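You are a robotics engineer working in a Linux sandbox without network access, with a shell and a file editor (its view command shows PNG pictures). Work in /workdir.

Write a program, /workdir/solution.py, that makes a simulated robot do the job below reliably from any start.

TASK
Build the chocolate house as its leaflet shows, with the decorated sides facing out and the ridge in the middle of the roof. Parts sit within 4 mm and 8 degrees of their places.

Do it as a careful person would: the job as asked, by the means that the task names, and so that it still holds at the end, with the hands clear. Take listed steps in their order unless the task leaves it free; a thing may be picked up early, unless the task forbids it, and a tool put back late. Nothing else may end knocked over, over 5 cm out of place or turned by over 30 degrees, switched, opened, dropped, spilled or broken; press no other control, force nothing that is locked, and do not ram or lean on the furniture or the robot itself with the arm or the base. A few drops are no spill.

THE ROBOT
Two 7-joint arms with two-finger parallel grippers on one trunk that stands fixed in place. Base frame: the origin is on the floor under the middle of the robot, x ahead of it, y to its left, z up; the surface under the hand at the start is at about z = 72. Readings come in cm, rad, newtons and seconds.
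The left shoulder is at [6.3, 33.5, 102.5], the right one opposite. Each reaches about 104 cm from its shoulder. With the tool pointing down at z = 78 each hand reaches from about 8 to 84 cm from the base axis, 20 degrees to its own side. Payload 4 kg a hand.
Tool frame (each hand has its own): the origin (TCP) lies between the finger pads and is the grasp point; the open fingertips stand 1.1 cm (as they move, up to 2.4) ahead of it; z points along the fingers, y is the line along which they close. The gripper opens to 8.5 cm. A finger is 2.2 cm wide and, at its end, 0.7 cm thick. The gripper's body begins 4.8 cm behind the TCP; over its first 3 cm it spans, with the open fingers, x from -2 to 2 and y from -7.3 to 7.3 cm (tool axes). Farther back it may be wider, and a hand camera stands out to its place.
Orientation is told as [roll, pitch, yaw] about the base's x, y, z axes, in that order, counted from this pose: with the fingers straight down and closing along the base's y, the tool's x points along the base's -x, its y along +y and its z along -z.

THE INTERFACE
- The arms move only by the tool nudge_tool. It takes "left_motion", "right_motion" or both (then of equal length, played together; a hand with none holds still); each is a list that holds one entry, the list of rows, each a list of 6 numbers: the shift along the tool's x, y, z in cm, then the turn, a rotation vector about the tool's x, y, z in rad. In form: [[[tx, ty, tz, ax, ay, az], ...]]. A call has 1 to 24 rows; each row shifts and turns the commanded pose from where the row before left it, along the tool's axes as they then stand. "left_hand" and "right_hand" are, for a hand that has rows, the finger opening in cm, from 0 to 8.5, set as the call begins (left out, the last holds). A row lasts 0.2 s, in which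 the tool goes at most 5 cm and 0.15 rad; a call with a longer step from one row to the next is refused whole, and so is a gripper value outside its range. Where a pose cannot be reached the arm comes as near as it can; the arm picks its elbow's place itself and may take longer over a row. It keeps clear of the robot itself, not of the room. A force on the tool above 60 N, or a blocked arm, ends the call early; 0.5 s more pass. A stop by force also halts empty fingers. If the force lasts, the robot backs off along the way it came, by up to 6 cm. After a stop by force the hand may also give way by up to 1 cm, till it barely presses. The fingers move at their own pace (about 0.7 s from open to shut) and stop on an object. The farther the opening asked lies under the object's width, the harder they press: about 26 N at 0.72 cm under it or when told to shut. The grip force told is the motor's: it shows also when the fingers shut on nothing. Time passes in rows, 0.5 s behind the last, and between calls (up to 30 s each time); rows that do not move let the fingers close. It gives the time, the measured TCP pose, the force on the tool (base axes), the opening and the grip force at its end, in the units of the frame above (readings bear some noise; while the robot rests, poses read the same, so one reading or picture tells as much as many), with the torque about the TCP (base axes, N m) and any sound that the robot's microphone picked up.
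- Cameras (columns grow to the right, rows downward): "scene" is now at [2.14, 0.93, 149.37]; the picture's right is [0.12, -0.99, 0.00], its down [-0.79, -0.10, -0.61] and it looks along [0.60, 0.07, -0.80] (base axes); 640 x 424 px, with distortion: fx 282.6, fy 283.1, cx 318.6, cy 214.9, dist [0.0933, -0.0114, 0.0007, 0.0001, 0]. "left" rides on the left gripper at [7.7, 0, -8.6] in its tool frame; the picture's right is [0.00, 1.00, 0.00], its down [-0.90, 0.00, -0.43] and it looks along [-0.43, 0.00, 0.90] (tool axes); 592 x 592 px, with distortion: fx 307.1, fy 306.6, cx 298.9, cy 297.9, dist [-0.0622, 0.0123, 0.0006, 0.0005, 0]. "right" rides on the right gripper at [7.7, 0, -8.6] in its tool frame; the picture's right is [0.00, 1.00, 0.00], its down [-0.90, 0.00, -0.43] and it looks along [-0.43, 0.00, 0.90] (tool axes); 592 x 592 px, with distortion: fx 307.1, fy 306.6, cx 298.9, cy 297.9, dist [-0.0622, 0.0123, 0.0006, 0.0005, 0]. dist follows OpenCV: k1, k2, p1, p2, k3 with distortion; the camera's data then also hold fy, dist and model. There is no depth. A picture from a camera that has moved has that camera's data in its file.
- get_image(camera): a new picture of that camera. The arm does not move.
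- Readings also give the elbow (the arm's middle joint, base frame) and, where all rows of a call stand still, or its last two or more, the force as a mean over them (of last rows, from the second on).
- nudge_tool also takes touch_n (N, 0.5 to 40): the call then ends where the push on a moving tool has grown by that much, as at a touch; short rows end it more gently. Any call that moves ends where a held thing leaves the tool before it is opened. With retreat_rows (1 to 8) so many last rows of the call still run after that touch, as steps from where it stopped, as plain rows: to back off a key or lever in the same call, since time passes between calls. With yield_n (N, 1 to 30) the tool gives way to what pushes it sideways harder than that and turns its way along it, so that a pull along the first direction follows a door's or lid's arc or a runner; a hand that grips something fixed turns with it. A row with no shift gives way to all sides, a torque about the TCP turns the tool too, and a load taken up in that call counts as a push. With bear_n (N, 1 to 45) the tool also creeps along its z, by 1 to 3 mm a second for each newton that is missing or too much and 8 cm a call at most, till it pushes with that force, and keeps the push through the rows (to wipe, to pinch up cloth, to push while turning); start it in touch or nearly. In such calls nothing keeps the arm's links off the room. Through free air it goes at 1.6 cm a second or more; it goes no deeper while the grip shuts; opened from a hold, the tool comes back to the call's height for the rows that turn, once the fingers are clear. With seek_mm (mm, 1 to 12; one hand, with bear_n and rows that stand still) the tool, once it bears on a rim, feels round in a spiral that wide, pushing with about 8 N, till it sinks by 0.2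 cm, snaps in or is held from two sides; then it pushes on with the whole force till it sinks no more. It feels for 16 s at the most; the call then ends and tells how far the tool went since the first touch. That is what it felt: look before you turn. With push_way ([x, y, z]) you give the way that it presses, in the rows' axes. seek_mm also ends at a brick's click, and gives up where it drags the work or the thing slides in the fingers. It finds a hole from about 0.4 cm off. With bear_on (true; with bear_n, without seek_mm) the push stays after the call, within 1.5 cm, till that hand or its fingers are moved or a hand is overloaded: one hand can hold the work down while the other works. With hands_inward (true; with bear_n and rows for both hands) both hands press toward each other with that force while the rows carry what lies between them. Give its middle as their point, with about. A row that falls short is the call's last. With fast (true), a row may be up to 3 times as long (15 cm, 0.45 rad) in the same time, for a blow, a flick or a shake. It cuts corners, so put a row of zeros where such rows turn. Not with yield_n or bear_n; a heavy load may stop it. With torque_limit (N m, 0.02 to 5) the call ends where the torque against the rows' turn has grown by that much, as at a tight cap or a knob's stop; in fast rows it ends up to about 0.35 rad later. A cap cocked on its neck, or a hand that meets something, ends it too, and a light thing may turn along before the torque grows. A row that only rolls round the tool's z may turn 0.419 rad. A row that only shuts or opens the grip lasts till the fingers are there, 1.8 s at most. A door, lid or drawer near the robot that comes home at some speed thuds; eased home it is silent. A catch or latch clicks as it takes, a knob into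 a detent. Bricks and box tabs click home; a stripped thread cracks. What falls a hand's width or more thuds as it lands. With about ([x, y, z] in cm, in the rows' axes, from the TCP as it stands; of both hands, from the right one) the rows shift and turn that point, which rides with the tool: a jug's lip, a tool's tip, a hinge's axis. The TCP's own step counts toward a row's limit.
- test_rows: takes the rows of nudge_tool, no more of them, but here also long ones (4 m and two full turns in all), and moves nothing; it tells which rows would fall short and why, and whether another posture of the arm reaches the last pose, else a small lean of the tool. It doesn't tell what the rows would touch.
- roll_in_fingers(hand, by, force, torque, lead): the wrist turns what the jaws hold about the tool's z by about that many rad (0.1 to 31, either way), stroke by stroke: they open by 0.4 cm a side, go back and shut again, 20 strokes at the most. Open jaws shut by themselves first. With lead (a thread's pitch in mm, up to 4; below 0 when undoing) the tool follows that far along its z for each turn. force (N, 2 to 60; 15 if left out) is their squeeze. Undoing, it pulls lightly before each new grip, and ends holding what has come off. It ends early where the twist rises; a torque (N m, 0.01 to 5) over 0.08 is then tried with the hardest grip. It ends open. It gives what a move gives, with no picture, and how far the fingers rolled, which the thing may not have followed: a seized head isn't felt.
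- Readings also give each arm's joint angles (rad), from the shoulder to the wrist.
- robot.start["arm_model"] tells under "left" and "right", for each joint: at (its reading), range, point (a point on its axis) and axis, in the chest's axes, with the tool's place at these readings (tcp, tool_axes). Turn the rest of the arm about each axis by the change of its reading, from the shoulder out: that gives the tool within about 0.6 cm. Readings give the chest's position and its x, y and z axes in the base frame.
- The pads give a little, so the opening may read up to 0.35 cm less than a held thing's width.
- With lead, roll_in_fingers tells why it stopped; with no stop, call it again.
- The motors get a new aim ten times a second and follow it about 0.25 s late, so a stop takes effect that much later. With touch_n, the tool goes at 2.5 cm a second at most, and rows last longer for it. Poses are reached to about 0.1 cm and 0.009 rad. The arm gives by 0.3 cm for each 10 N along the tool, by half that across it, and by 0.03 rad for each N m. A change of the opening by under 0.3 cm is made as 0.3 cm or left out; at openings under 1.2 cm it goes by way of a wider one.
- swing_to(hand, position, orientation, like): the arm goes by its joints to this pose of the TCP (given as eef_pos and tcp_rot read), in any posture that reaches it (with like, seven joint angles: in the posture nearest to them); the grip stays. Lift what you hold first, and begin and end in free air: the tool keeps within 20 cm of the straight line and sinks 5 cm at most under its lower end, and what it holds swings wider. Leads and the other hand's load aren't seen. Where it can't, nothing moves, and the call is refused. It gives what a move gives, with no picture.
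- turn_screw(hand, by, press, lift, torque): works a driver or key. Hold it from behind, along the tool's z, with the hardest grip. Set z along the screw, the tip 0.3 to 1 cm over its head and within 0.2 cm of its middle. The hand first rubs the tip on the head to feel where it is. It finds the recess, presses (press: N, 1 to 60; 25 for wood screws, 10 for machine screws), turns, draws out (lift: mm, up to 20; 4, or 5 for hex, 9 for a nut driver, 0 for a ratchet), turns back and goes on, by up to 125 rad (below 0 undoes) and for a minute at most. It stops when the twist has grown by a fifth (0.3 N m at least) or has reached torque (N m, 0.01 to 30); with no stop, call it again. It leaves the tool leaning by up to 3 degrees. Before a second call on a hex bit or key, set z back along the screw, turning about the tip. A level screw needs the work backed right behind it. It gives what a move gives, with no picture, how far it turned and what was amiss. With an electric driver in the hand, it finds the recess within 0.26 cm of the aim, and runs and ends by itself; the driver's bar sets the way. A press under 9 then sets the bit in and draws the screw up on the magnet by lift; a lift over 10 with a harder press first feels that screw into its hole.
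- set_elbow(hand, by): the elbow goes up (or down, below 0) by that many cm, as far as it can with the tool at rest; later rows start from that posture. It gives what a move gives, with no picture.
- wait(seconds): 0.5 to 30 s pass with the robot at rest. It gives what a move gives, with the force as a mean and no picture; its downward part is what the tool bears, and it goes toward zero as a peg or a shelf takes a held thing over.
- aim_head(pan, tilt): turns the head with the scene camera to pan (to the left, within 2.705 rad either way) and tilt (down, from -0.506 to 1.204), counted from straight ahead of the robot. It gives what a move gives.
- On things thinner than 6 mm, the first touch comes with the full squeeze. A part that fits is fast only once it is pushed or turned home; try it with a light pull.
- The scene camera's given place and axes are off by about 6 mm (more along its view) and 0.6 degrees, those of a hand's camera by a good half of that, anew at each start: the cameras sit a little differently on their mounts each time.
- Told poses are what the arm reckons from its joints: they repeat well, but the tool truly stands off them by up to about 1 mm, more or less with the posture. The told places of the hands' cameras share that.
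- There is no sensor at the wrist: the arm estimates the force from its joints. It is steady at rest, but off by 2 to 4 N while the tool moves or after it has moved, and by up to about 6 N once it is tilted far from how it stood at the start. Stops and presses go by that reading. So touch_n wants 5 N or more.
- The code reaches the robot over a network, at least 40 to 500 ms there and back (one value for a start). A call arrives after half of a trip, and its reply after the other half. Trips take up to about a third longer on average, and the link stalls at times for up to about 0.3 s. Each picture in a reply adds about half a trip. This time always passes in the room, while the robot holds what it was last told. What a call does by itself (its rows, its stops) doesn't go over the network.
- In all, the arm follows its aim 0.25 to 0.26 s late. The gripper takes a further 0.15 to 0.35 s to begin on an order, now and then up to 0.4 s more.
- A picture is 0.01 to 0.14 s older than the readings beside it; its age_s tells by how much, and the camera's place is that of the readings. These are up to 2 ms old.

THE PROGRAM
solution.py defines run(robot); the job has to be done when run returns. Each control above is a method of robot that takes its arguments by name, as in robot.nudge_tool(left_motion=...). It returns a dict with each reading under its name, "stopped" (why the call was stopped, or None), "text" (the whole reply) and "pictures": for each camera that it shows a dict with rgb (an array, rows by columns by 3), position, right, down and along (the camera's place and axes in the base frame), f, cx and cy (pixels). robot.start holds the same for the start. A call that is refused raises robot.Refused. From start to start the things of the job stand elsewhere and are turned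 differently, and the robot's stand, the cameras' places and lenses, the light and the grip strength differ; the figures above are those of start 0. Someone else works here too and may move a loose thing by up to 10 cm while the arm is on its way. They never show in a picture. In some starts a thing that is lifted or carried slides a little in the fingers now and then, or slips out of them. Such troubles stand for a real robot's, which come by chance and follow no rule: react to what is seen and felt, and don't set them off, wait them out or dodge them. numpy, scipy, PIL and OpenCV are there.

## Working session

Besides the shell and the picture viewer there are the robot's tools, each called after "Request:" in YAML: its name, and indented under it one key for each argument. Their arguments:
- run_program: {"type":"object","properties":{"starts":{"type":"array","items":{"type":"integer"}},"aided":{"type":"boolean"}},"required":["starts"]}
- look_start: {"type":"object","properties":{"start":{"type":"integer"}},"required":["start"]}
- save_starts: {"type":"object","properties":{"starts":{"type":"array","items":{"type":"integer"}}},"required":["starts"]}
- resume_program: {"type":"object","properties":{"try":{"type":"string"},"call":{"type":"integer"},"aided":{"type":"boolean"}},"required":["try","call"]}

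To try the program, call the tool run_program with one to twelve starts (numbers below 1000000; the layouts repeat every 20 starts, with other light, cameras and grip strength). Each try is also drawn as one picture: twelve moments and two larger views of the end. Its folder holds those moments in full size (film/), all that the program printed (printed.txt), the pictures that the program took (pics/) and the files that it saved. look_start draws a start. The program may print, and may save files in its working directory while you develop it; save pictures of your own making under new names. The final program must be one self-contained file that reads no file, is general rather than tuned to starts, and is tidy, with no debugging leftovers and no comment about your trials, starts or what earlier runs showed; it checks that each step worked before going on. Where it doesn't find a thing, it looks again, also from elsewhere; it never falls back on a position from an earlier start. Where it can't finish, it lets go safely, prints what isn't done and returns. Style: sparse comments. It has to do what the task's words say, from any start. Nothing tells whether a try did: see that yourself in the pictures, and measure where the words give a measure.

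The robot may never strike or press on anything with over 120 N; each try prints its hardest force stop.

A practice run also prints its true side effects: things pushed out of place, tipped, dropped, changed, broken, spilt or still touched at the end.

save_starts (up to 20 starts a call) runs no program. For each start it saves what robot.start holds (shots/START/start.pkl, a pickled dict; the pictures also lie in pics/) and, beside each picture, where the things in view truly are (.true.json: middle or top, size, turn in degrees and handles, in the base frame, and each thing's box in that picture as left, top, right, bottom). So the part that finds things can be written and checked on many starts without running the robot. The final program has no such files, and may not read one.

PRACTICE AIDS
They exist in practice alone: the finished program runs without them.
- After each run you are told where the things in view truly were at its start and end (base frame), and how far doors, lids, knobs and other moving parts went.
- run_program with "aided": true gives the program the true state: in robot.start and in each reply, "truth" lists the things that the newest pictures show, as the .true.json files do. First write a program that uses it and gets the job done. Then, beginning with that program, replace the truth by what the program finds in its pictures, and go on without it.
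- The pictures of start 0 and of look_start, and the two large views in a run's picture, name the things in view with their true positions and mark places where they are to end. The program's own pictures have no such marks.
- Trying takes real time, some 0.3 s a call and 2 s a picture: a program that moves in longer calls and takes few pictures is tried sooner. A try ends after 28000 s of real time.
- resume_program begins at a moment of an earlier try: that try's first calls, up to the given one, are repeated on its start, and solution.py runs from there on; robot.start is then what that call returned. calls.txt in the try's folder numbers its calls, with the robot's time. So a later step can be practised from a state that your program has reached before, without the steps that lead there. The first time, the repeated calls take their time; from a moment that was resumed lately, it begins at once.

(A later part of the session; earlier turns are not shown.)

```bash
cd /workdir; cat src/z_dev.py; grep -n -i -E "go in|tree" runs/031_start71/log.txt | cut -c1-200 | head -120
```

```text
# ---- DEV
import pickle as _pk, time as _tm, traceback as _tb, io as _io
np.set_printoptions(precision=2, suppress=True, linewidth=200)
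_D = dict(npic=0, nfit=0, ncall=0, t=0, truth=None, b=None)
_log = open("log.txt", "w")
def LOG(*a):
    print("[%d %.0fs]" % (_D["ncall"], _D["t"]), *a, file=_log, flush=True)
_CL = ("Shape", "Thing", "Picture", "Arm", "Builder", "Grip", "Seat", "Plan")
def _plain(o, memo):
    if id(o) in memo: return memo[id(o)]
    if isinstance(o, Shape):
        for n, s in SHAPES.items():
            if s is o: return ("@shape", n)
        if hasattr(o, "key"): return ("@gripper", o.key)
    if isinstance(o, (_Robot, Colours)): return None
    if type(o).__name__ in _CL:
        r = memo[id(o)] = {"@": type(o).__name__}
        for k, v in o.__dict__.items():
            r[k] = ("@rgb", o.idx) if k == "rgb" else None if k.startswith("_") else _plain(v, memo)
        return r
    if isinstance(o, dict): return {"@dict": [(_plain(k, memo), _plain(v, memo)) for k, v in o.items()]}
    if isinstance(o, set): return {"@set": [_plain(v, memo) for v in o]}
    if isinstance(o, (list, tuple)): return [_plain(v, memo) for v in o]
    return None if callable(o) else o
_snaps = open("snaps.pkl", "wb")
def SNAP(tag, **k):
    _D["nfit"] += 1
    _pk.dump((_D["nfit"], tag, _plain(dict(k, call=_D["ncall"]), {})), _snaps); _snaps.flush()
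    return _D["nfit"]
_g0 = gripper
def gripper(o):
    s = _g0(o); s.key = o; return s
_pi = Picture.__init__
def _pinit(self, data, *a):
    _pi(self, data, *a); self.idx = _D["npic"]
Picture.__init__ = _pinit
_rng = np.random.default_rng(); _dropped = set(); _said = []
NDROP = 0
_w = np.array([.7, .7, 1, 1, 1.5, 1.3, 1.3, 1, 1.2, 1.2, 1, 1]); DROP_AT = set(_rng.choice(12, NDROP, False, _w / _w.sum()))
MODES = ["hover", "hover", "early"]; MISPLACE = [0.9] * int(NDROP and _rng.random() < .4)
def _maybe_drop(s, n, k):
    b = _D["b"]; arm = next((a for a in b.arms if a.held and a.side + "_motion" in k), None) if n == "nudge_tool" else None
    if not arm or len(b.built) not in DROP_AT: return None
    key = arm.side + "_motion"; rows = k[key][0]; mode = _D.setdefault(("mode", len(b.built)), _rng.choice(MODES))
    if mode == "travel" and (not _D.get("trav") or len(rows) < 6 or "touch_n" in k): return None
    if mode == "hover" and (k.get("touch_n") != 9 or len(rows) < 4): return None
    if mode == "early" and len(rows) < 3: return None
    DROP_AT.discard(len(b.built)); i = int(_rng.integers(1, len(rows)))
    s.r.nudge_tool(**{key: [rows[:i]]}); s.r.nudge_tool(**{key: [rows[i:i + 1 + 2 * (mode == "travel")]], arm.side + "_hand": min(8.5, arm.width + 1.4)})
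    if mode != "travel":
        s.r.nudge_tool(**{key: [[list(arm.pose[2, :3] * 1.5) + [0, 0, 0]] * 3]}); _D["ncall"] += 1
    o = s.r.nudge_tool(**{key: [[[0] * 6] * 4], arm.side + "_hand": 0}); _D["ncall"] += 2
    o["stopped"] = "DEV DROP"; _D["forced"] = 1; print("[%d] DROP" % _D["ncall"], mode, arm.held.name, end="; ")
    return o
def _misplace(s, p):
    if p.part.name == "ridge" and MISPLACE: p.seat.local = p.seat.local @ shift(y=MISPLACE.pop()); print("MISPLACE", end="; ")
class _Robot:
    def __init__(s, r): s.r = r; s.start = r.start; s.Refused = r.Refused
    def __getattr__(s, n):
        def f(**k):
            try: o = _maybe_drop(s, n, k) or getattr(s.r, n)(**k)
            except s.Refused as e:
                LOG("  REFUSED", n, e); raise
            _D["ncall"] += 1; _D["t"] = o.get("time", _D["t"])
            if n == "get_image":
                _D["npic"] += 1
                if "truth" in o: _D["truth"] = o["truth"]; SNAP("truth", idx=_D["npic"], truth=repr(o["truth"]))
            else:
                for arm in _D["b"].arms:
                    h = arm.side
                    if h + "_motion" in k or k.get("hand") == h:
                        e = ""
                        if h + "_motion" in k:
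                            T = arm.pose
                            for r in k[h + "_motion"][0]: T = T @ twist(r)
                            R = Rot.from_euler("xyz", o[h + "_tcp_rot"]).as_matrix() @ DOWN
                            e = "d %s err %s %.1f" % (T[:3, 3] - arm.pose[:3, 3], o[h + "_eef_pos"] - T[:3, 3], apart(T, frame(R))[1])
                        snd = [l for l in o.get("text", "").split("\n") if "sound" in l or "heard" in l]
                        LOG("   ", n[:5], h[0], len(k[h + "_motion"][0]) if h + "_motion" in k else "", np.array(o[h + "_eef_pos"]), e, "q", np.array(o[h + "_joint angles"]), "w", o[h + "_width"], "F", o[h + "_ft_force"], (o["stopped"] or "")[:110], *snd)
            return o
        return f
def _say(a, b):
    if _said[-1:] == [b]: print('.', end='')
    elif 'slipped' in b and _D.pop('forced', 0): pass
    else: print(a, b)
    _said.append(b)
def _wrap(cls, name, pre=None, post=None):
    f = getattr(cls, name) if cls else globals().get(name)
    def g(*a, **k):
        c = pre(*a, **k) if pre else None
        t = _tm.time()
        try: r = f(*a, **k)
        except (Trouble, Stuck) as e:
            if not getattr(e, "seen", 0): e.seen = 1; LOG("TROUBLE in", name, e); _say("[%d] %s:" % (_D["ncall"], name), str(e))
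            raise
        if post: post(c, r, _tm.time() - t, *a, **k)
        return r
    setattr(cls, name, g) if cls else globals().__setitem__(name, g)
def _v(T):
    v = untwist(T); return "%s %s" % (v[:3], np.degrees(v[3:]).round(1))
def _truth(t):
    c = [x for x in _D["truth"] or [] if x["name"].endswith(t.name)]
    if not c: return ""
    x = min(c, key=lambda x: norm(x["centre"] - t.middle))
    return "TRUE off %s yaw %s/%.0f tilt %s/%.0f" % (t.middle - x["centre"], x["yaw"], np.degrees(np.arctan2(t.pose[1, 0], t.pose[0, 0])), x["tilt"], np.degrees(np.arccos(min(1, t.pose[2, 2]))))
def _fit_pre(pictures, things, scene, free, search=None, reaches=(5, 3, 2, 2)):
    return SNAP("fit", pictures=pictures, things=things, scene=scene, free=free, search=search, reaches=reaches), {n: n.local for n in free}
def _fit_post(c, r, dt, pictures, things, scene, free, *a, **k):
    LOG(" fit#%d" % c[0], [p.idx for p in pictures], "%.2f" % share(r), " ".join("%s %d/%d" % (t.name[-5:], *r[t]) for t in things if r[t][1])[:80], "|", "; ".join(n.name[-6:] + " " + _v(inv(c[1][n]) @ n.local) for n in free))
_wrap(None, "fit", _fit_pre, _fit_post)
_wrap(Builder, "__init__", lambda s, r: _D.update(b=s))
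_wrap(Builder, "take", lambda s, p, *a: LOG("TAKE#%d" % SNAP("take", b=s, plan=p), p.part.name, p.arm.side, "cost %.1f" % p.cost, "lean", p.lean, "meet" * bool(p.meeting), "at", p.part.pose[:3, 3], "grip", p.grip.pose[:3, 3], p.grip.pose[:3, 2], p.grip.pose[:3, 1], "q", p.pick_q, "->", p.put_q))
_wrap(Builder, "put", lambda s, p, *a: LOG("PUT#%d" % SNAP("put", b=s, plan=p), p.part.name, p.seat.board.name, p.seat.local[:3, 3], "q", p.put_q, "FACE %.2f" % abs(unit(apply(p.arm.other.pose, p.arm.other.camera[:3, 3]) - p.seat.hover[:3, 3]) @ (p.seat.hover @ inv(p.arm.load[1]))[:3, 1])), lambda c, r, dt, s, p: LOG("DONE", p.part.name, _truth(p.part)))
_wrap(Builder, "put", _misplace)
TILT = 0
def _tilt(s, p):
    part, arm, g = p.part, p.arm, p.grip
    if part.root.name not in STOCK or g.width > 1 or getattr(part, "_t", 0): return
    part._t = 1
    if _rng.random() > TILT: return
    a = _rng.choice([-1, 1]) * 8.0
    tool = lambda l: part.pose @ shift(z=-.4) @ turn("x", l) @ shift(z=.4) @ g.pose
    if min(arm.solve(tool(l), p.pick_q)[1][0] for l in (0, a)) < .03: return
    s.park(arm.other); s.approach(arm, tool(0) @ g.away, p.pick_q, g.opening, 8); s.measure([arm.picture()], part.root, .6)
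    arm.move(tool(0) @ g.away, step=2.0); s.creep(arm, [tool(0)]); arm.set_fingers(0.0); arm.move(tool(a), step=.3); arm.set_fingers(3.0); arm.move(raised(arm.pose, 5), step=.6)
    print("TILT", part.name, a, end="; "); LOG("TILT", part.name, a)
    if _rng.random() < .2: _D["blind"] = 1; print("BLIND", end="; ")
_wrap(Builder, "take", _tilt)
_l0 = Builder.leaning
Builder.leaning = lambda s, *a: 0.0 if _D.pop("blind", 0) else _l0(s, *a)
def _lean_post(c, r, dt, s, part, *a):
    LOG("LEANING %.2f" % r, part.name, _truth(part))
    if r: print("[%d] leans %s %.2f" % (_D["ncall"], part.name, r), end="; ")
_wrap(Builder, "leaning", None, _lean_post)
_wrap(Builder, "post_watcher", None, lambda c, r, dt, s, p: LOG("POSTED", p.watched))
_wrap(Builder, "calibrate", None, lambda c, r, dt, s, arm: LOG("MOUNT", arm.side, _v(arm.mount.local)))
_wrap(Builder, "travel", lambda s, arm, goal, q, *a: _D.update(trav=arm) or LOG("  travel#%d" % SNAP("travel", b=s, arm=arm, goal=goal, q=q, a=a), arm.side, goal[:3, 3], "q", q), lambda *a, **k: _D.update(trav=None))
_wrap(Builder, "watch", None, lambda c, r, dt, s, arm, *a: LOG("  watch %.1fs" % dt, r, (arm.pose @ arm.camera)[:3, 3]))
_wrap(Builder, "locate", lambda s, t, p, reach: SNAP("locate", b=s, thing=t, pictures=p, reach=reach), lambda c, r, dt, s, t, p, reach: LOG("LOCATE#%d %.1fs" % (c, dt), t.name, "%.2f" % r, t.middle, t.pose[:3, 1], _truth(t)))
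_wrap(Builder, "find", None, lambda c, r, dt, s, t: LOG("FOUND", t.name, t.middle, t.pose[:3, 1], t.pose[:3, 2], _truth(t)))
def _hold_post(c, r, dt, s, arm, p):
    LOG(" HOLD#%d" % c[0], "SLID" * r, _v(inv(c[1]) @ arm.held.parent.local), _truth(arm.held))
    if r: print("[%d] slid" % _D["ncall"], arm.held.name, _v(inv(c[1]) @ arm.held.parent.local))
_wrap(Builder, "check_hold", lambda s, arm, p: (SNAP("hold", b=s, arm=arm, pictures=p), arm.held.parent.local), _hold_post)
_wrap(None, "refit", lambda p, part, node, *a: node.local, lambda c, r, dt, p, part, node, *a: LOG(" REFIT %.2f" % r, part.name, "seated" * (node is part), _v(inv(c) @ node.local), _truth(part)))
_wrap(Builder, "check_seated", lambda s, parts, p: LOG("SEATED#%d" % SNAP("seated", b=s, parts=parts, pictures=p)))
_wrap(Builder, "choose", lambda s, p: SNAP("choose", b=s, places=p), lambda c, r, dt, s, p: LOG("CHOOSE#%d %.1fs" % (c, dt)))
_wrap(Builder, "advance"); _wrap(Builder, "review", lambda s, *a: LOG("REVIEW"), lambda c, r, dt, s, *a: [print("REVIEW lost", t.name, end="; ") for t in s.things if t.lost]); _wrap(Builder, "build")
_wrap(Builder, "shove", lambda s, p: print("[%d] PUSH" % _D["ncall"], p.thing.name, p.step[:2], [t.name for t in p.boards], end="; ") or LOG("PUSH", p.thing.name, p.step))
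MOVE = 0
def _move(s, p):
    if _D.setdefault("moveat", _rng.integers(0, 11)) != len(s.built) or _D.get("moved") or not MOVE: return
    _D["moved"] = 1; t = p.part.root if _rng.random() < .6 and p.part.root.shape else s.base
    for k in range(200):
        a, r = _rng.uniform(0, 6.3), _rng.uniform(4, 10); T = shift(r * np.cos(a), r * np.sin(a)) @ t.local @ turn("z", _rng.uniform(-20, 20))
        if all(gap(t.shape, T, o.shape, o.pose, 2) >= 2 for o in s.room() if o.root is not t) and 42 < T[0, 3] < 66: break
    print("[%d] MOVE" % _D["ncall"], t.name, apart(t.local, T)[0].round(1), end="; "); t.local = T
_wrap(Builder, "take", _move)
_run = run
def run(robot):
    t0 = _tm.time(); c0 = _tm.process_time()
    try: _run(_Robot(robot))
    except Exception:
        LOG(_tb.format_exc()); print(_tb.format_exc()[-600:])
    print("DEV built %d calls %d pics %d sim %.0fs real %.0fs cpu %.0fs" % (len(_D["b"].built), _D["ncall"], _D["npic"], _D["t"], _tm.time() - t0, _tm.process_time() - c0))
2:[0 0s] PUT#2 tree base [-8.2 -2.6  0. ] q [ 0.18  0.71 -0.05  1.94 -0.47  0.51 -1.31] FACE 0.35
13:[3 815s]  fit#13 [3, 4] 0.58 tree 74/119 | pads [ 0.01 -0.05 -0.01] [-0.  -0.6  0. ]; slack [-0.11  0.01  0.01] [ 0. -0.  0.]
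14:[3 815s]  fit#14 [3, 4] 0.67 tree 86/121 | pads [ 0.2  -0.04  0.18] [ 0.  -5.7 -0. ]
15:[3 815s]  fit#15 [3, 4] 0.71 tree 92/121 | pads [ 0.01 -0.02 -0.01] [ 0.  0. -0.]; slack [ 0.01 -0.    0.  ] [ 0. -0.  0.]
16:[3 815s]  fit#16 [3, 4] 0.69 tree 87/118 | pads [0.25 0.03 0.25] [ 0.  -8.8 -0. ]
17:[3 815s]  fit#17 [3, 4] 0.79 tree 102/121 | pads [-0.01  0.01  0.03] [ 0.   0.6 -0. ]; slack [-0.03 -0.04 -0.01] [ 0. -0.  0.]
18:[3 815s]  fit#18 [3, 4] 0.69 tree 87/119 | pads [0.25 0.03 0.25] [ 0.  -8.9 -0. ]
19:[3 815s]  fit#19 [3, 4] 0.79 tree 102/121 | pads [-0.01  0.01  0.04] [ 0.   0.7 -0. ]; slack [-0.03 -0.05 -0.01] [ 0. -0.  0.]
20:[3 815s]  REFIT 0.68 tree  [ 0.21 -0.06  0.17] [ 0.  -5.7 -0. ] TRUE off [-0.12 -0.03  0.06] yaw -13.0/-13 tilt 7/5
26:[5 832s] PUT#21 tree base [-8.2 -2.6  0. ] q [ 0.28  0.69 -0.02  1.92 -0.28  0.51 -1.55] FACE 0.34
38:[8 834s]  fit#33 [5, 6] 0.64 tree 77/113 | pads [ 0.03  0.03 -0.05] [ 0.  -0.8 -0. ]; slack [-0.06 -0.06  0.  ] [ 0.  0. -0.]
39:[8 834s]  fit#34 [5, 6] 0.62 tree 76/115 | pads [ 0.08  0.03 -0.02] [-0.  -4.1 -0. ]
40:[8 834s]  fit#35 [5, 6] 0.69 tree 82/111 | pads [ 0.02  0.   -0.04] [-0.   0.3  0. ]; slack [ 0.03  0.01 -0.01] [ 0.  0. -0.]
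41:[8 834s]  fit#36 [5, 6] 0.65 tree 81/116 | pads [0.1  0.09 0.05] [ 0.  -6.8 -0. ]
42:[8 834s]  fit#37 [5, 6] 0.74 tree 93/118 | pads [ 0.01 -0.01  0.  ] [ 0.   0.3 -0. ]; slack [ 0.01 -0.02 -0.01] [ 0.  0. -0.]
43:[8 834s]  fit#38 [5, 6] 0.65 tree 81/116 | pads [0.08 0.08 0.04] [ 0.  -6.9 -0. ]
44:[8 834s]  fit#39 [5, 6] 0.71 tree 89/118 | pads [ 0.02 -0.    0.01] [ 0.   0.4 -0. ]; slack [ 0.01 -0.03 -0.01] [ 0.  0. -0.]
45:[8 834s]  REFIT 0.69 tree  [0.11 0.08 0.05] [ 0.  -6.5 -0. ] TRUE off [-0.03  0.01  0.03] yaw -13.0/-13 tilt 10/7
55:[15 862s]  fit#42 [7] 0.89 older 386/414 fence 90/119 fence 103/120 tree 139/144 | holder [-0.18  0.02  0.  ] [-0.   0.   0.7]
59:[15 862s] PUT#46 tree base [-8.2 -2.6  0. ] q [ 0.39  0.69  0.01  1.88 -0.09  0.55 -1.81] FACE 0.02
73:[20 874s]  fit#58 [8, 9] 0.52 tree 61/110 | pads [-0.03  0.01  0.04] [ 0. -0. -0.]; slack [-0.02  0.05  0.01] [-0. -0. -0.]
74:[20 874s]  fit#59 [8, 9] 0.56 tree 66/109 | pads [-0.05  0.07 -0.03] [ 0.  0. -0.]
75:[20 874s]  fit#60 [8, 9] 0.59 tree 70/111 | pads [-0.01 -0.    0.01] [-0.  -0.1  0. ]; slack [ 0.01 -0.02 -0.01] [-0. -0. -0.]
76:[20 874s]  fit#61 [8, 9] 0.55 tree 65/110 | pads [-0.05  0.06 -0.03] [ 0.  0. -0.]
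77:[20 874s]  fit#62 [8, 9] 0.58 tree 69/110 | pads [-0.01  0.    0.01] [-0.  -0.1  0. ]; slack [ 0.01 -0.03 -0.01] [-0. -0. -0.]
78:[20 874s]  fit#63 [8, 9] 0.56 tree 66/110 | pads [-0.05  0.06 -0.02] [ 0.  0. -0.]
79:[20 874s]  fit#64 [8, 9] 0.58 tree 68/109 | pads [-0.01  0.    0.  ] [-0.  -0.2  0. ]; slack [ 0.01 -0.02 -0.01] [-0. -0. -0.]
80:[20 874s]  REFIT 0.59 tree  [-0.06  0.06 -0.02] [ 0.  -0.1 -0. ] TRUE off [-0.12 -0.05  0.06] yaw -12.0/-13 tilt 6/0
86:[22 888s] PUT#66 tree base [-8.2 -2.6  0. ] q [ 0.39  0.69  0.01  1.88 -0.09  0.55 -1.8 ] FACE 0.34
97:[25 890s]  fit#77 [10, 11] 0.50 tree 59/110 | pads [ 0.03 -0.03  0.04] [ 0.  -0.2 -0. ]; slack [ 0.03 -0.01 -0.  ] [-0. -0.  0.]
98:[25 890s]  fit#78 [10, 11] 0.49 tree 58/110 | pads [ 0.04 -0.01  0.04] [ 0.  -0.2 -0. ]
99:[25 890s]  fit#79 [10, 11] 0.53 tree 62/109 | pads [-0.01 -0.01  0.  ] [ 0.  -0.1 -0. ]; slack [ 0.02 -0.02  0.  ] [-0. -0.  0.]
100:[25 890s]  fit#80 [10, 11] 0.48 tree 59/114 | pads [0.16 0.1  0.09] [ 0.  -1.5 -0. ]
101:[25 890s]  fit#81 [10, 11] 0.56 tree 67/112 | pads [-0.   -0.02 -0.01] [ 0.  -0.3  0. ]; slack [0.   0.03 0.  ] [-0. -0.  0.]
102:[25 890s]  fit#82 [10, 11] 0.50 tree 59/111 | pads [0.14 0.08 0.1 ] [ 0.  -1.9 -0. ]
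103:[25 890s]  fit#83 [10, 11] 0.62 tree 76/114 | pads [ 0.02 -0.01 -0.01] [ 0.  -0.1 -0. ]; slack [0.   0.02 0.  ] [-0. -0.  0.]
104:[25 890s]  fit#84 [10, 11] 0.46 tree 56/115 | pads [ 0.17  0.11 -0.87] [ 0.  -2.5 -0. ]
105:[25 890s]  fit#85 [10, 11] 0.53 tree 63/112 | pads [ 0.02 -0.01  0.01] [-0.  -0.1  0. ]; slack [-0.    0.01  0.  ] [-0. -0.  0.]
106:[25 890s]  fit#86 [10, 11] 0.45 tree 57/118 | pads [ 1.05 -0.08 -0.86] [ 0.  -0.7  0. ]
107:[25 890s]  fit#87 [10, 11] 0.54 tree 68/117 | pads [-0.    0.01 -0.02] [0.  0.3 0. ]; slack [-0.01  0.02  0.  ] [-0. -0.  0.]
108:[25 890s]  fit#88 [10, 11] 0.43 tree 53/115 | pads [-0.7   0.14 -0.84] [ 0.  -2.1 -0. ]
109:[25 890s]  fit#89 [10, 11] 0.50 tree 60/111 | pads [-0.03  0.02  0.01] [ 0.  -0.4 -0. ]; slack [-0.03  0.01  0.01] [-0. -0.  0.]
110:[25 890s]  fit#90 [10, 11] 0.29 tree 40/129 | pads [-0.08 -0.   -1.31] [ 0.  -0.8 -0. ]
111:[25 890s]  fit#91 [10, 11] 0.32 tree 43/127 | pads [-0.01 -0.02  0.03] [ 0.  -0.3 -0. ]; slack [ 0.02 -0.01 -0.  ] [-0. -0.  0.]
112:[25 890s]  fit#92 [10, 11] 0.21 tree 29/129 | pads [ 1.03  0.04 -1.53] [ 0.  -0.6  0. ]
113:[25 890s]  fit#93 [10, 11] 0.44 tree 57/122 | pads [ 0.05 -0.01 -0.12] [ 0.  -0.4 -0. ]; slack [ 0.07 -0.11 -0.01] [-0. -0.  0.]
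114:[25 890s]  fit#94 [10, 11] 0.26 tree 38/139 | pads [-0.33 -0.05 -1.05] [-0.  -1.9  0. ]
115:[25 890s]  fit#95 [10, 11] 0.40 tree 58/137 | pads [ 0.02 -0.01 -0.03] [-0.   0.3  0. ]; slack [-0.04  0.03  0.01] [-0. -0.  0.]
116:[25 890s]  fit#96 [10, 11] 0.50 tree 60/112 | pads [0.75 0.   0.02] [ 0.  -2.8  0. ]
117:[25 890s]  fit#97 [10, 11] 0.57 tree 68/112 | pads [-0. -0. -0.] [ 0.   0.1 -0. ]; slack [ 0.01 -0.01  0.01] [-0. -0.  0.]
118:[25 890s]  fit#98 [10, 11] 0.40 tree 50/116 | pads [-0.51  0.12  0.13] [ 0.   0.6 -0. ]
119:[25 890s]  fit#99 [10, 11] 0.50 tree 63/117 | pads [ 0.02 -0.    0.01] [-0.   0.1  0. ]; slack [-0.03  0.01  0.  ] [-0. -0.  0.]
120:[25 890s]  fit#100 [10, 11] 0.50 tree 61/114 | pads [0.12 0.07 1.06] [ 0.  -0.8 -0. ]
121:[25 890s]  fit#101 [10, 11] 0.55 tree 67/114 | pads [0.03 0.01 0.01] [-0.   0.2  0. ]; slack [-0.03  0.01  0.  ] [-0. -0.  0.]
122:[25 890s]  fit#102 [10, 11] 0.51 tree 59/108 | pads [ 0.75 -0.06  0.96] [ 0.  -0.6 -0. ]
123:[25 890s]  fit#103 [10, 11] 0.59 tree 68/108 | pads [-0. -0.  0.] [ 0.  -0.2 -0. ]; slack [ 0.03 -0.01  0.01] [-0. -0.  0.]
124:[25 890s]  fit#104 [10, 11] 0.39 tree 49/117 | pads [-0.76  0.14  1.08] [ 0.  -0.7 -0. ]
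125:[25 890s]  fit#105 [10, 11] 0.54 tree 66/115 | pads [-0.05 -0.01  0.02] [ 0.  -0.3  0. ]; slack [-0.04  0.01  0.01] [-0. -0.  0.]
126:[25 890s]  REFIT 0.54 tree  [0.16 0.08 0.08] [ 0.  -1.8 -0. ] TRUE off [0.04 0.   0.05] yaw -13.0/-13 tilt 6/1
601:[90 1211s] PUT#524 tree roof holder [ 5.2 -8.5  0. ] q [ 0.12  0.54 -0.07  2.34  0.17  0.27  0.98] FACE 0.14
609:[95 1228s]  fit#529 [32, 33] 0.94 older 762/786 fence 41/56 fence 1/1 tree 88/98 | holder [ 0.17 -0.   -0.03] [-0.1 -0.  -0.5]; slack [ 0.13 -0.12 -0.05] [-0.3 -0.2  0.3]
610:[95 1228s]  fit#530 [32] 0.91 older 290/305 fence 11/18 fence 1/1 tree 23/24 | holder [ 0.18 -0.   -0.03] [-0.1  0.  -0.5]
611:[95 1228s]  fit#531 [33] 0.94 older 473/482 fence 29/38 tree 68/77 | slack [ 0.14 -0.17 -0.03] [-0.3 -0.2  0.3]
612:[95 1228s]  fit#532 [32, 33] 0.94 older 763/787 fence 40/56 fence 1/1 tree 92/101 | holder [-0.  0. -0.] [ 0. -0. -0.]; slack [ 0.02 -0.03  0.  ] [-0. -0.  0.]
613:[95 1228s]  fit#534 [32, 33] 0.45 tree 45/92 | pads [-0.03 -0.01 -0.  ] [ 0.  -0.4 -0. ]; slack [0.02 0.   0.  ] [-0. -0. -0.]
614:[95 1228s]  fit#535 [32, 33] 0.54 tree 55/94 | pads [-0.1  -0.11  0.37] [ 0.  -5.2 -0. ]
615:[95 1228s]  fit#536 [32, 33] 0.54 tree 56/95 | pads [ 0.01  0.   -0.03] [ 0.  -0.2 -0. ]; slack [-0.   -0.07 -0.01] [-0. -0. -0.]
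616:[95 1228s]  fit#537 [32, 33] 0.58 tree 57/90 | pads [-0.11 -0.09  0.39] [ 0.  -4.9 -0. ]
617:[95 1228s]  fit#538 [32, 33] 0.59 tree 59/92 | pads [ 0. -0. -0.] [ 0. -0. -0.]; slack [-0.07 -0.05 -0.02] [-0. -0. -0.]
618:[95 1228s]  fit#539 [32, 33] 0.55 tree 57/96 | pads [-0.08 -0.11  0.31] [ 0.  -5.7 -0. ]
619:[95 1228s]  fit#540 [32, 33] 0.52 tree 55/97 | pads [ 0.01  0.   -0.04] [ 0.  -0.2 -0. ]; slack [ 0.01 -0.04 -0.01] [-0. -0. -0.]
620:[95 1228s]  fit#541 [32, 33] 0.56 tree 55/90 | pads [-0.13 -0.08 -0.58] [ 0.  -4.5 -0. ]
621:[95 1228s]  fit#542 [32, 33] 0.60 tree 59/90 | pads [ 0.   -0.01  0.  ] [ 0.  -0.1 -0. ]; slack [-0.08 -0.06 -0.02] [-0. -0. -0.]
622:[95 1228s]  REFIT 0.60 tree  [-0.13 -0.09  0.43] [ 0.  -4.6 -0. ] TRUE off [ 0.06  0.21 -0.29] yaw -175.0/-175 tilt 5/4
625:[98 1234s]  fit#545 [34, 35] 0.93 older 663/684 fence 16/25 tree 55/71 | holder [-0.01  0.03 -0.04] [-0.1 -0.   0. ]; slack [ 0.09 -0.13 -0.06] [-0.3 -0.2  0.3]
626:[98 1234s]  fit#546 [34] 0.90 older 214/222 tree 19/28 | holder [-0.    0.04 -0.04] [-0.1  0.   0. ]
627:[98 1234s]  fit#547 [35] 0.92 older 449/464 fence 16/25 tree 34/43 | slack [ 0.11 -0.17 -0.04] [-0.3 -0.2  0.3]
628:[98 1234s]  fit#548 [34, 35] 0.93 older 664/686 fence 16/25 tree 54/71 | holder [-0. -0.  0.] [-0. -0.  0.]; slack [ 0.01 -0.03  0.  ] [-0. -0.  0.]
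629:[98 1234s]  fit#550 [34, 35] 0.43 tree 50/109 | pads [ 0.   -0.03  0.05] [ 0.  -0.4 -0. ]; slack [-0.04  0.03  0.  ] [ 0.  0. -0.]
630:[98 1234s]  fit#551 [34, 35] 0.47 tree 55/110 | pads [-0.   -0.09  0.23] [ 0.   0.6 -0. ]
631:[98 1234s]  fit#552 [34, 35] 0.45 tree 54/111 | pads [-0.   -0.01  0.01] [-0.  -0.1 -0. ]; slack [0.04 0.04 0.01] [ 0.  0. -0.]
632:[98 1234s]  fit#553 [34, 35] 0.47 tree 56/110 | pads [-0.01 -0.09  0.23] [ 0.   0.6 -0. ]
633:[98 1234s]  fit#554 [34, 35] 0.45 tree 54/111 | pads [-0.   -0.01  0.01] [-0.  -0.2  0. ]; slack [0.04 0.04 0.01] [ 0.  0. -0.]
634:[98 1234s]  fit#555 [34, 35] 0.46 tree 54/110 | pads [-0.01 -0.09  0.24] [ 0.   0.6 -0. ]
635:[98 1234s]  fit#556 [34, 35] 0.45 tree 54/111 | pads [ 0.   -0.01  0.  ] [-0.  -0.1 -0. ]; slack [0.03 0.04 0.01] [ 0.  0. -0.]
636:[98 1234s]  fit#557 [34, 35] 0.40 tree 47/110 | pads [-0.01 -0.09 -0.78] [ 0.   0.2 -0. ]
637:[98 1234s]  fit#558 [34, 35] 0.43 tree 52/112 | pads [ 0.01 -0.01  0.  ] [-0.   0.1 -0. ]; slack [0.03 0.05 0.01] [ 0.  0. -0.]
638:[98 1234s]  fit#559 [34, 35] 0.42 tree 52/115 | pads [ 1.   -0.1  -0.75] [-0.   0.5  0. ]
639:[98 1234s]  fit#560 [34, 35] 0.44 tree 54/114 | pads [-0.  0. -0.] [-0. -0. -0.]; slack [0.04 0.04 0.01] [ 0.  0. -0.]
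640:[98 1234s]  fit#561 [34, 35] 0.27 tree 33/113 | pads [-0.36 -0.22 -0.54] [-0. -6.  0.]
641:[98 1234s]  fit#562 [34, 35] 0.32 tree 34/99 | pads [-0.03 -0.01 -0.01] [ 0.  -0.1 -0. ]; slack [0.02 0.   0.  ] [ 0.  0. -0.]
642:[98 1234s]  fit#563 [34, 35] 0.23 tree 25/100 | pads [ 0.32 -0.16 -1.27] [-0.  -5.3  0. ]
643:[98 1234s]  fit#564 [34, 35] 0.26 tree 29/102 | pads [ 0.06 -0.03 -0.03] [-0.  -0.2  0. ]; slack [-0.03 -0.02 -0.01] [ 0.  0. -0.]
644:[98 1234s]  fit#565 [34, 35] 0.41 tree 49/111 | pads [ 0.97 -0.09 -1.72] [-0.   0.5  0. ]
645:[98 1234s]  fit#566 [34, 35] 0.45 tree 54/113 | pads [ 0.02 -0.01 -0.01] [-0.   0.1  0. ]; slack [0.04 0.03 0.01] [ 0.  0. -0.]
646:[98 1234s]  fit#567 [34, 35] 0.23 tree 30/125 | pads [-0.58 -0.04 -1.24] [-0.   1.2  0. ]
647:[98 1234s]  fit#568 [34, 35] 0.29 tree 39/128 | pads [-0.09 -0.02 -0.06] [ 0.  -0.3 -0. ]; slack [-0.04 -0.05 -0.01] [ 0.  0. -0.]
648:[98 1234s]  fit#569 [34, 35] 0.41 tree 47/107 | pads [ 0.93 -0.07  0.19] [ 0.   3.4 -0. ]
649:[98 1234s]  fit#570 [34, 35] 0.45 tree 50/102 | pads [-0.   -0.01 -0.  ] [ 0. -0. -0.]; slack [-0.03 -0.01 -0.01] [ 0.  0. -0.]
650:[98 1234s]  fit#571 [34, 35] 0.41 tree 42/94 | pads [-1.09 -0.06  0.17] [ 0.  5. -0.]
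651:[98 1234s]  fit#572 [34, 35] 0.44 tree 48/100 | pads [ 0.01 -0.01 -0.02] [ 0.   0.1 -0. ]; slack [-0.05 -0.05 -0.02] [ 0.  0. -0.]
652:[98 1234s]  fit#573 [34, 35] 0.43 tree 48/104 | pads [-0.   -0.01  1.07] [ 0.   0.1 -0. ]
653:[98 1234s]  fit#574 [34, 35] 0.46 tree 54/110 | pads [-0.   -0.04  0.04] [-0.  -0.2  0. ]; slack [-0.02  0.02  0.  ] [ 0.  0. -0.]
654:[98 1234s]  fit#575 [34, 35] 0.42 tree 44/96 | pads [0.68 0.08 1.1 ] [-0.  -1.2  0. ]
655:[98 1234s]  fit#576 [34, 35] 0.50 tree 51/94 | pads [0.02 0.   0.01] [-0. -0. -0.]; slack [0.02 0.01 0.  ] [ 0.  0. -0.]
656:[98 1234s]  fit#577 [34, 35] 0.48 tree 48/92 | pads [-1.01  0.04  0.87] [ 0.   7.3 -0. ]
657:[98 1234s]  fit#578 [34, 35] 0.45 tree 47/96 | pads [-0.01  0.02  0.02] [ 0.   0.2 -0. ]; slack [-0.04  0.   -0.01] [ 0.  0. -0.]
658:[98 1234s]  REFIT 0.36 tree  [ 0.   -0.03  0.05] [ 0.  -0.4 -0. ] TRUE off [ 0.08  0.19 -0.33] yaw -175.0/-175 tilt 5/0
663:[103 1244s]  fit#581 [36, 37] 0.93 older 666/686 fence 17/25 tree 55/72 | holder [ 0.01  0.   -0.05] [-0.1  0.   0. ]; slack [ 0.1  -0.16 -0.07] [-0.3 -0.2  0.3]
664:[103 1244s]  fit#582 [36] 0.90 older 211/222 tree 22/28 | holder [ 0.02  0.   -0.06] [-0.1  0.  -0. ]
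665:[103 1244s]  fit#583 [37] 0.93 older 454/464 fence 16/24 tree 34/44 | slack [ 0.14 -0.2  -0.04] [-0.4 -0.3  0.3]
666:[103 1244s]  fit#584 [36, 37] 0.93 older 666/686 fence 16/24 tree 56/72 | holder [-0. -0.  0.] [-0. -0.  0.]; slack [ 0.01 -0.04  0.  ] [-0.1 -0.   0. ]
667:[103 1244s]  fit#586 [36, 37] 0.50 tree 59/109 | pads [ 0.   -0.   -0.01] [ 0.  -0.7 -0. ]; slack [ 0.02 -0.11 -0.03] [-0.  0. -0.]
668:[103 1244s]  fit#587 [36, 37] 0.46 tree 56/113 | pads [-0.05 -0.02  0.23] [-0.   0.7  0. ]
669:[103 1244s]  fit#588 [36, 37] 0.49 tree 59/113 | pads [ 0.   -0.    0.01] [-0.   0.1  0. ]; slack [0.03 0.06 0.01] [-0.  0. -0.]
670:[103 1244s]  fit#589 [36, 37] 0.47 tree 57/114 | pads [-0.05 -0.02  0.25] [-0.   0.8  0. ]
671:[103 1244s]  fit#590 [36, 37] 0.47 tree 58/115 | pads [ 0. -0.  0.] [-0.  0.  0.]; slack [0.03 0.05 0.01] [-0.  0. -0.]
672:[103 1244s]  fit#591 [36, 37] 0.48 tree 58/113 | pads [-0.05 -0.02  0.24] [-0.   0.8  0. ]
673:[103 1244s]  fit#592 [36, 37] 0.50 tree 60/113 | pads [ 0. -0.  0.] [-0.  0.  0.]; slack [0.02 0.04 0.01] [-0.  0. -0.]
674:[103 1244s]  fit#593 [36, 37] 0.45 tree 54/111 | pads [-0.04 -0.02 -0.78] [-0.   0.6 -0. ]
```

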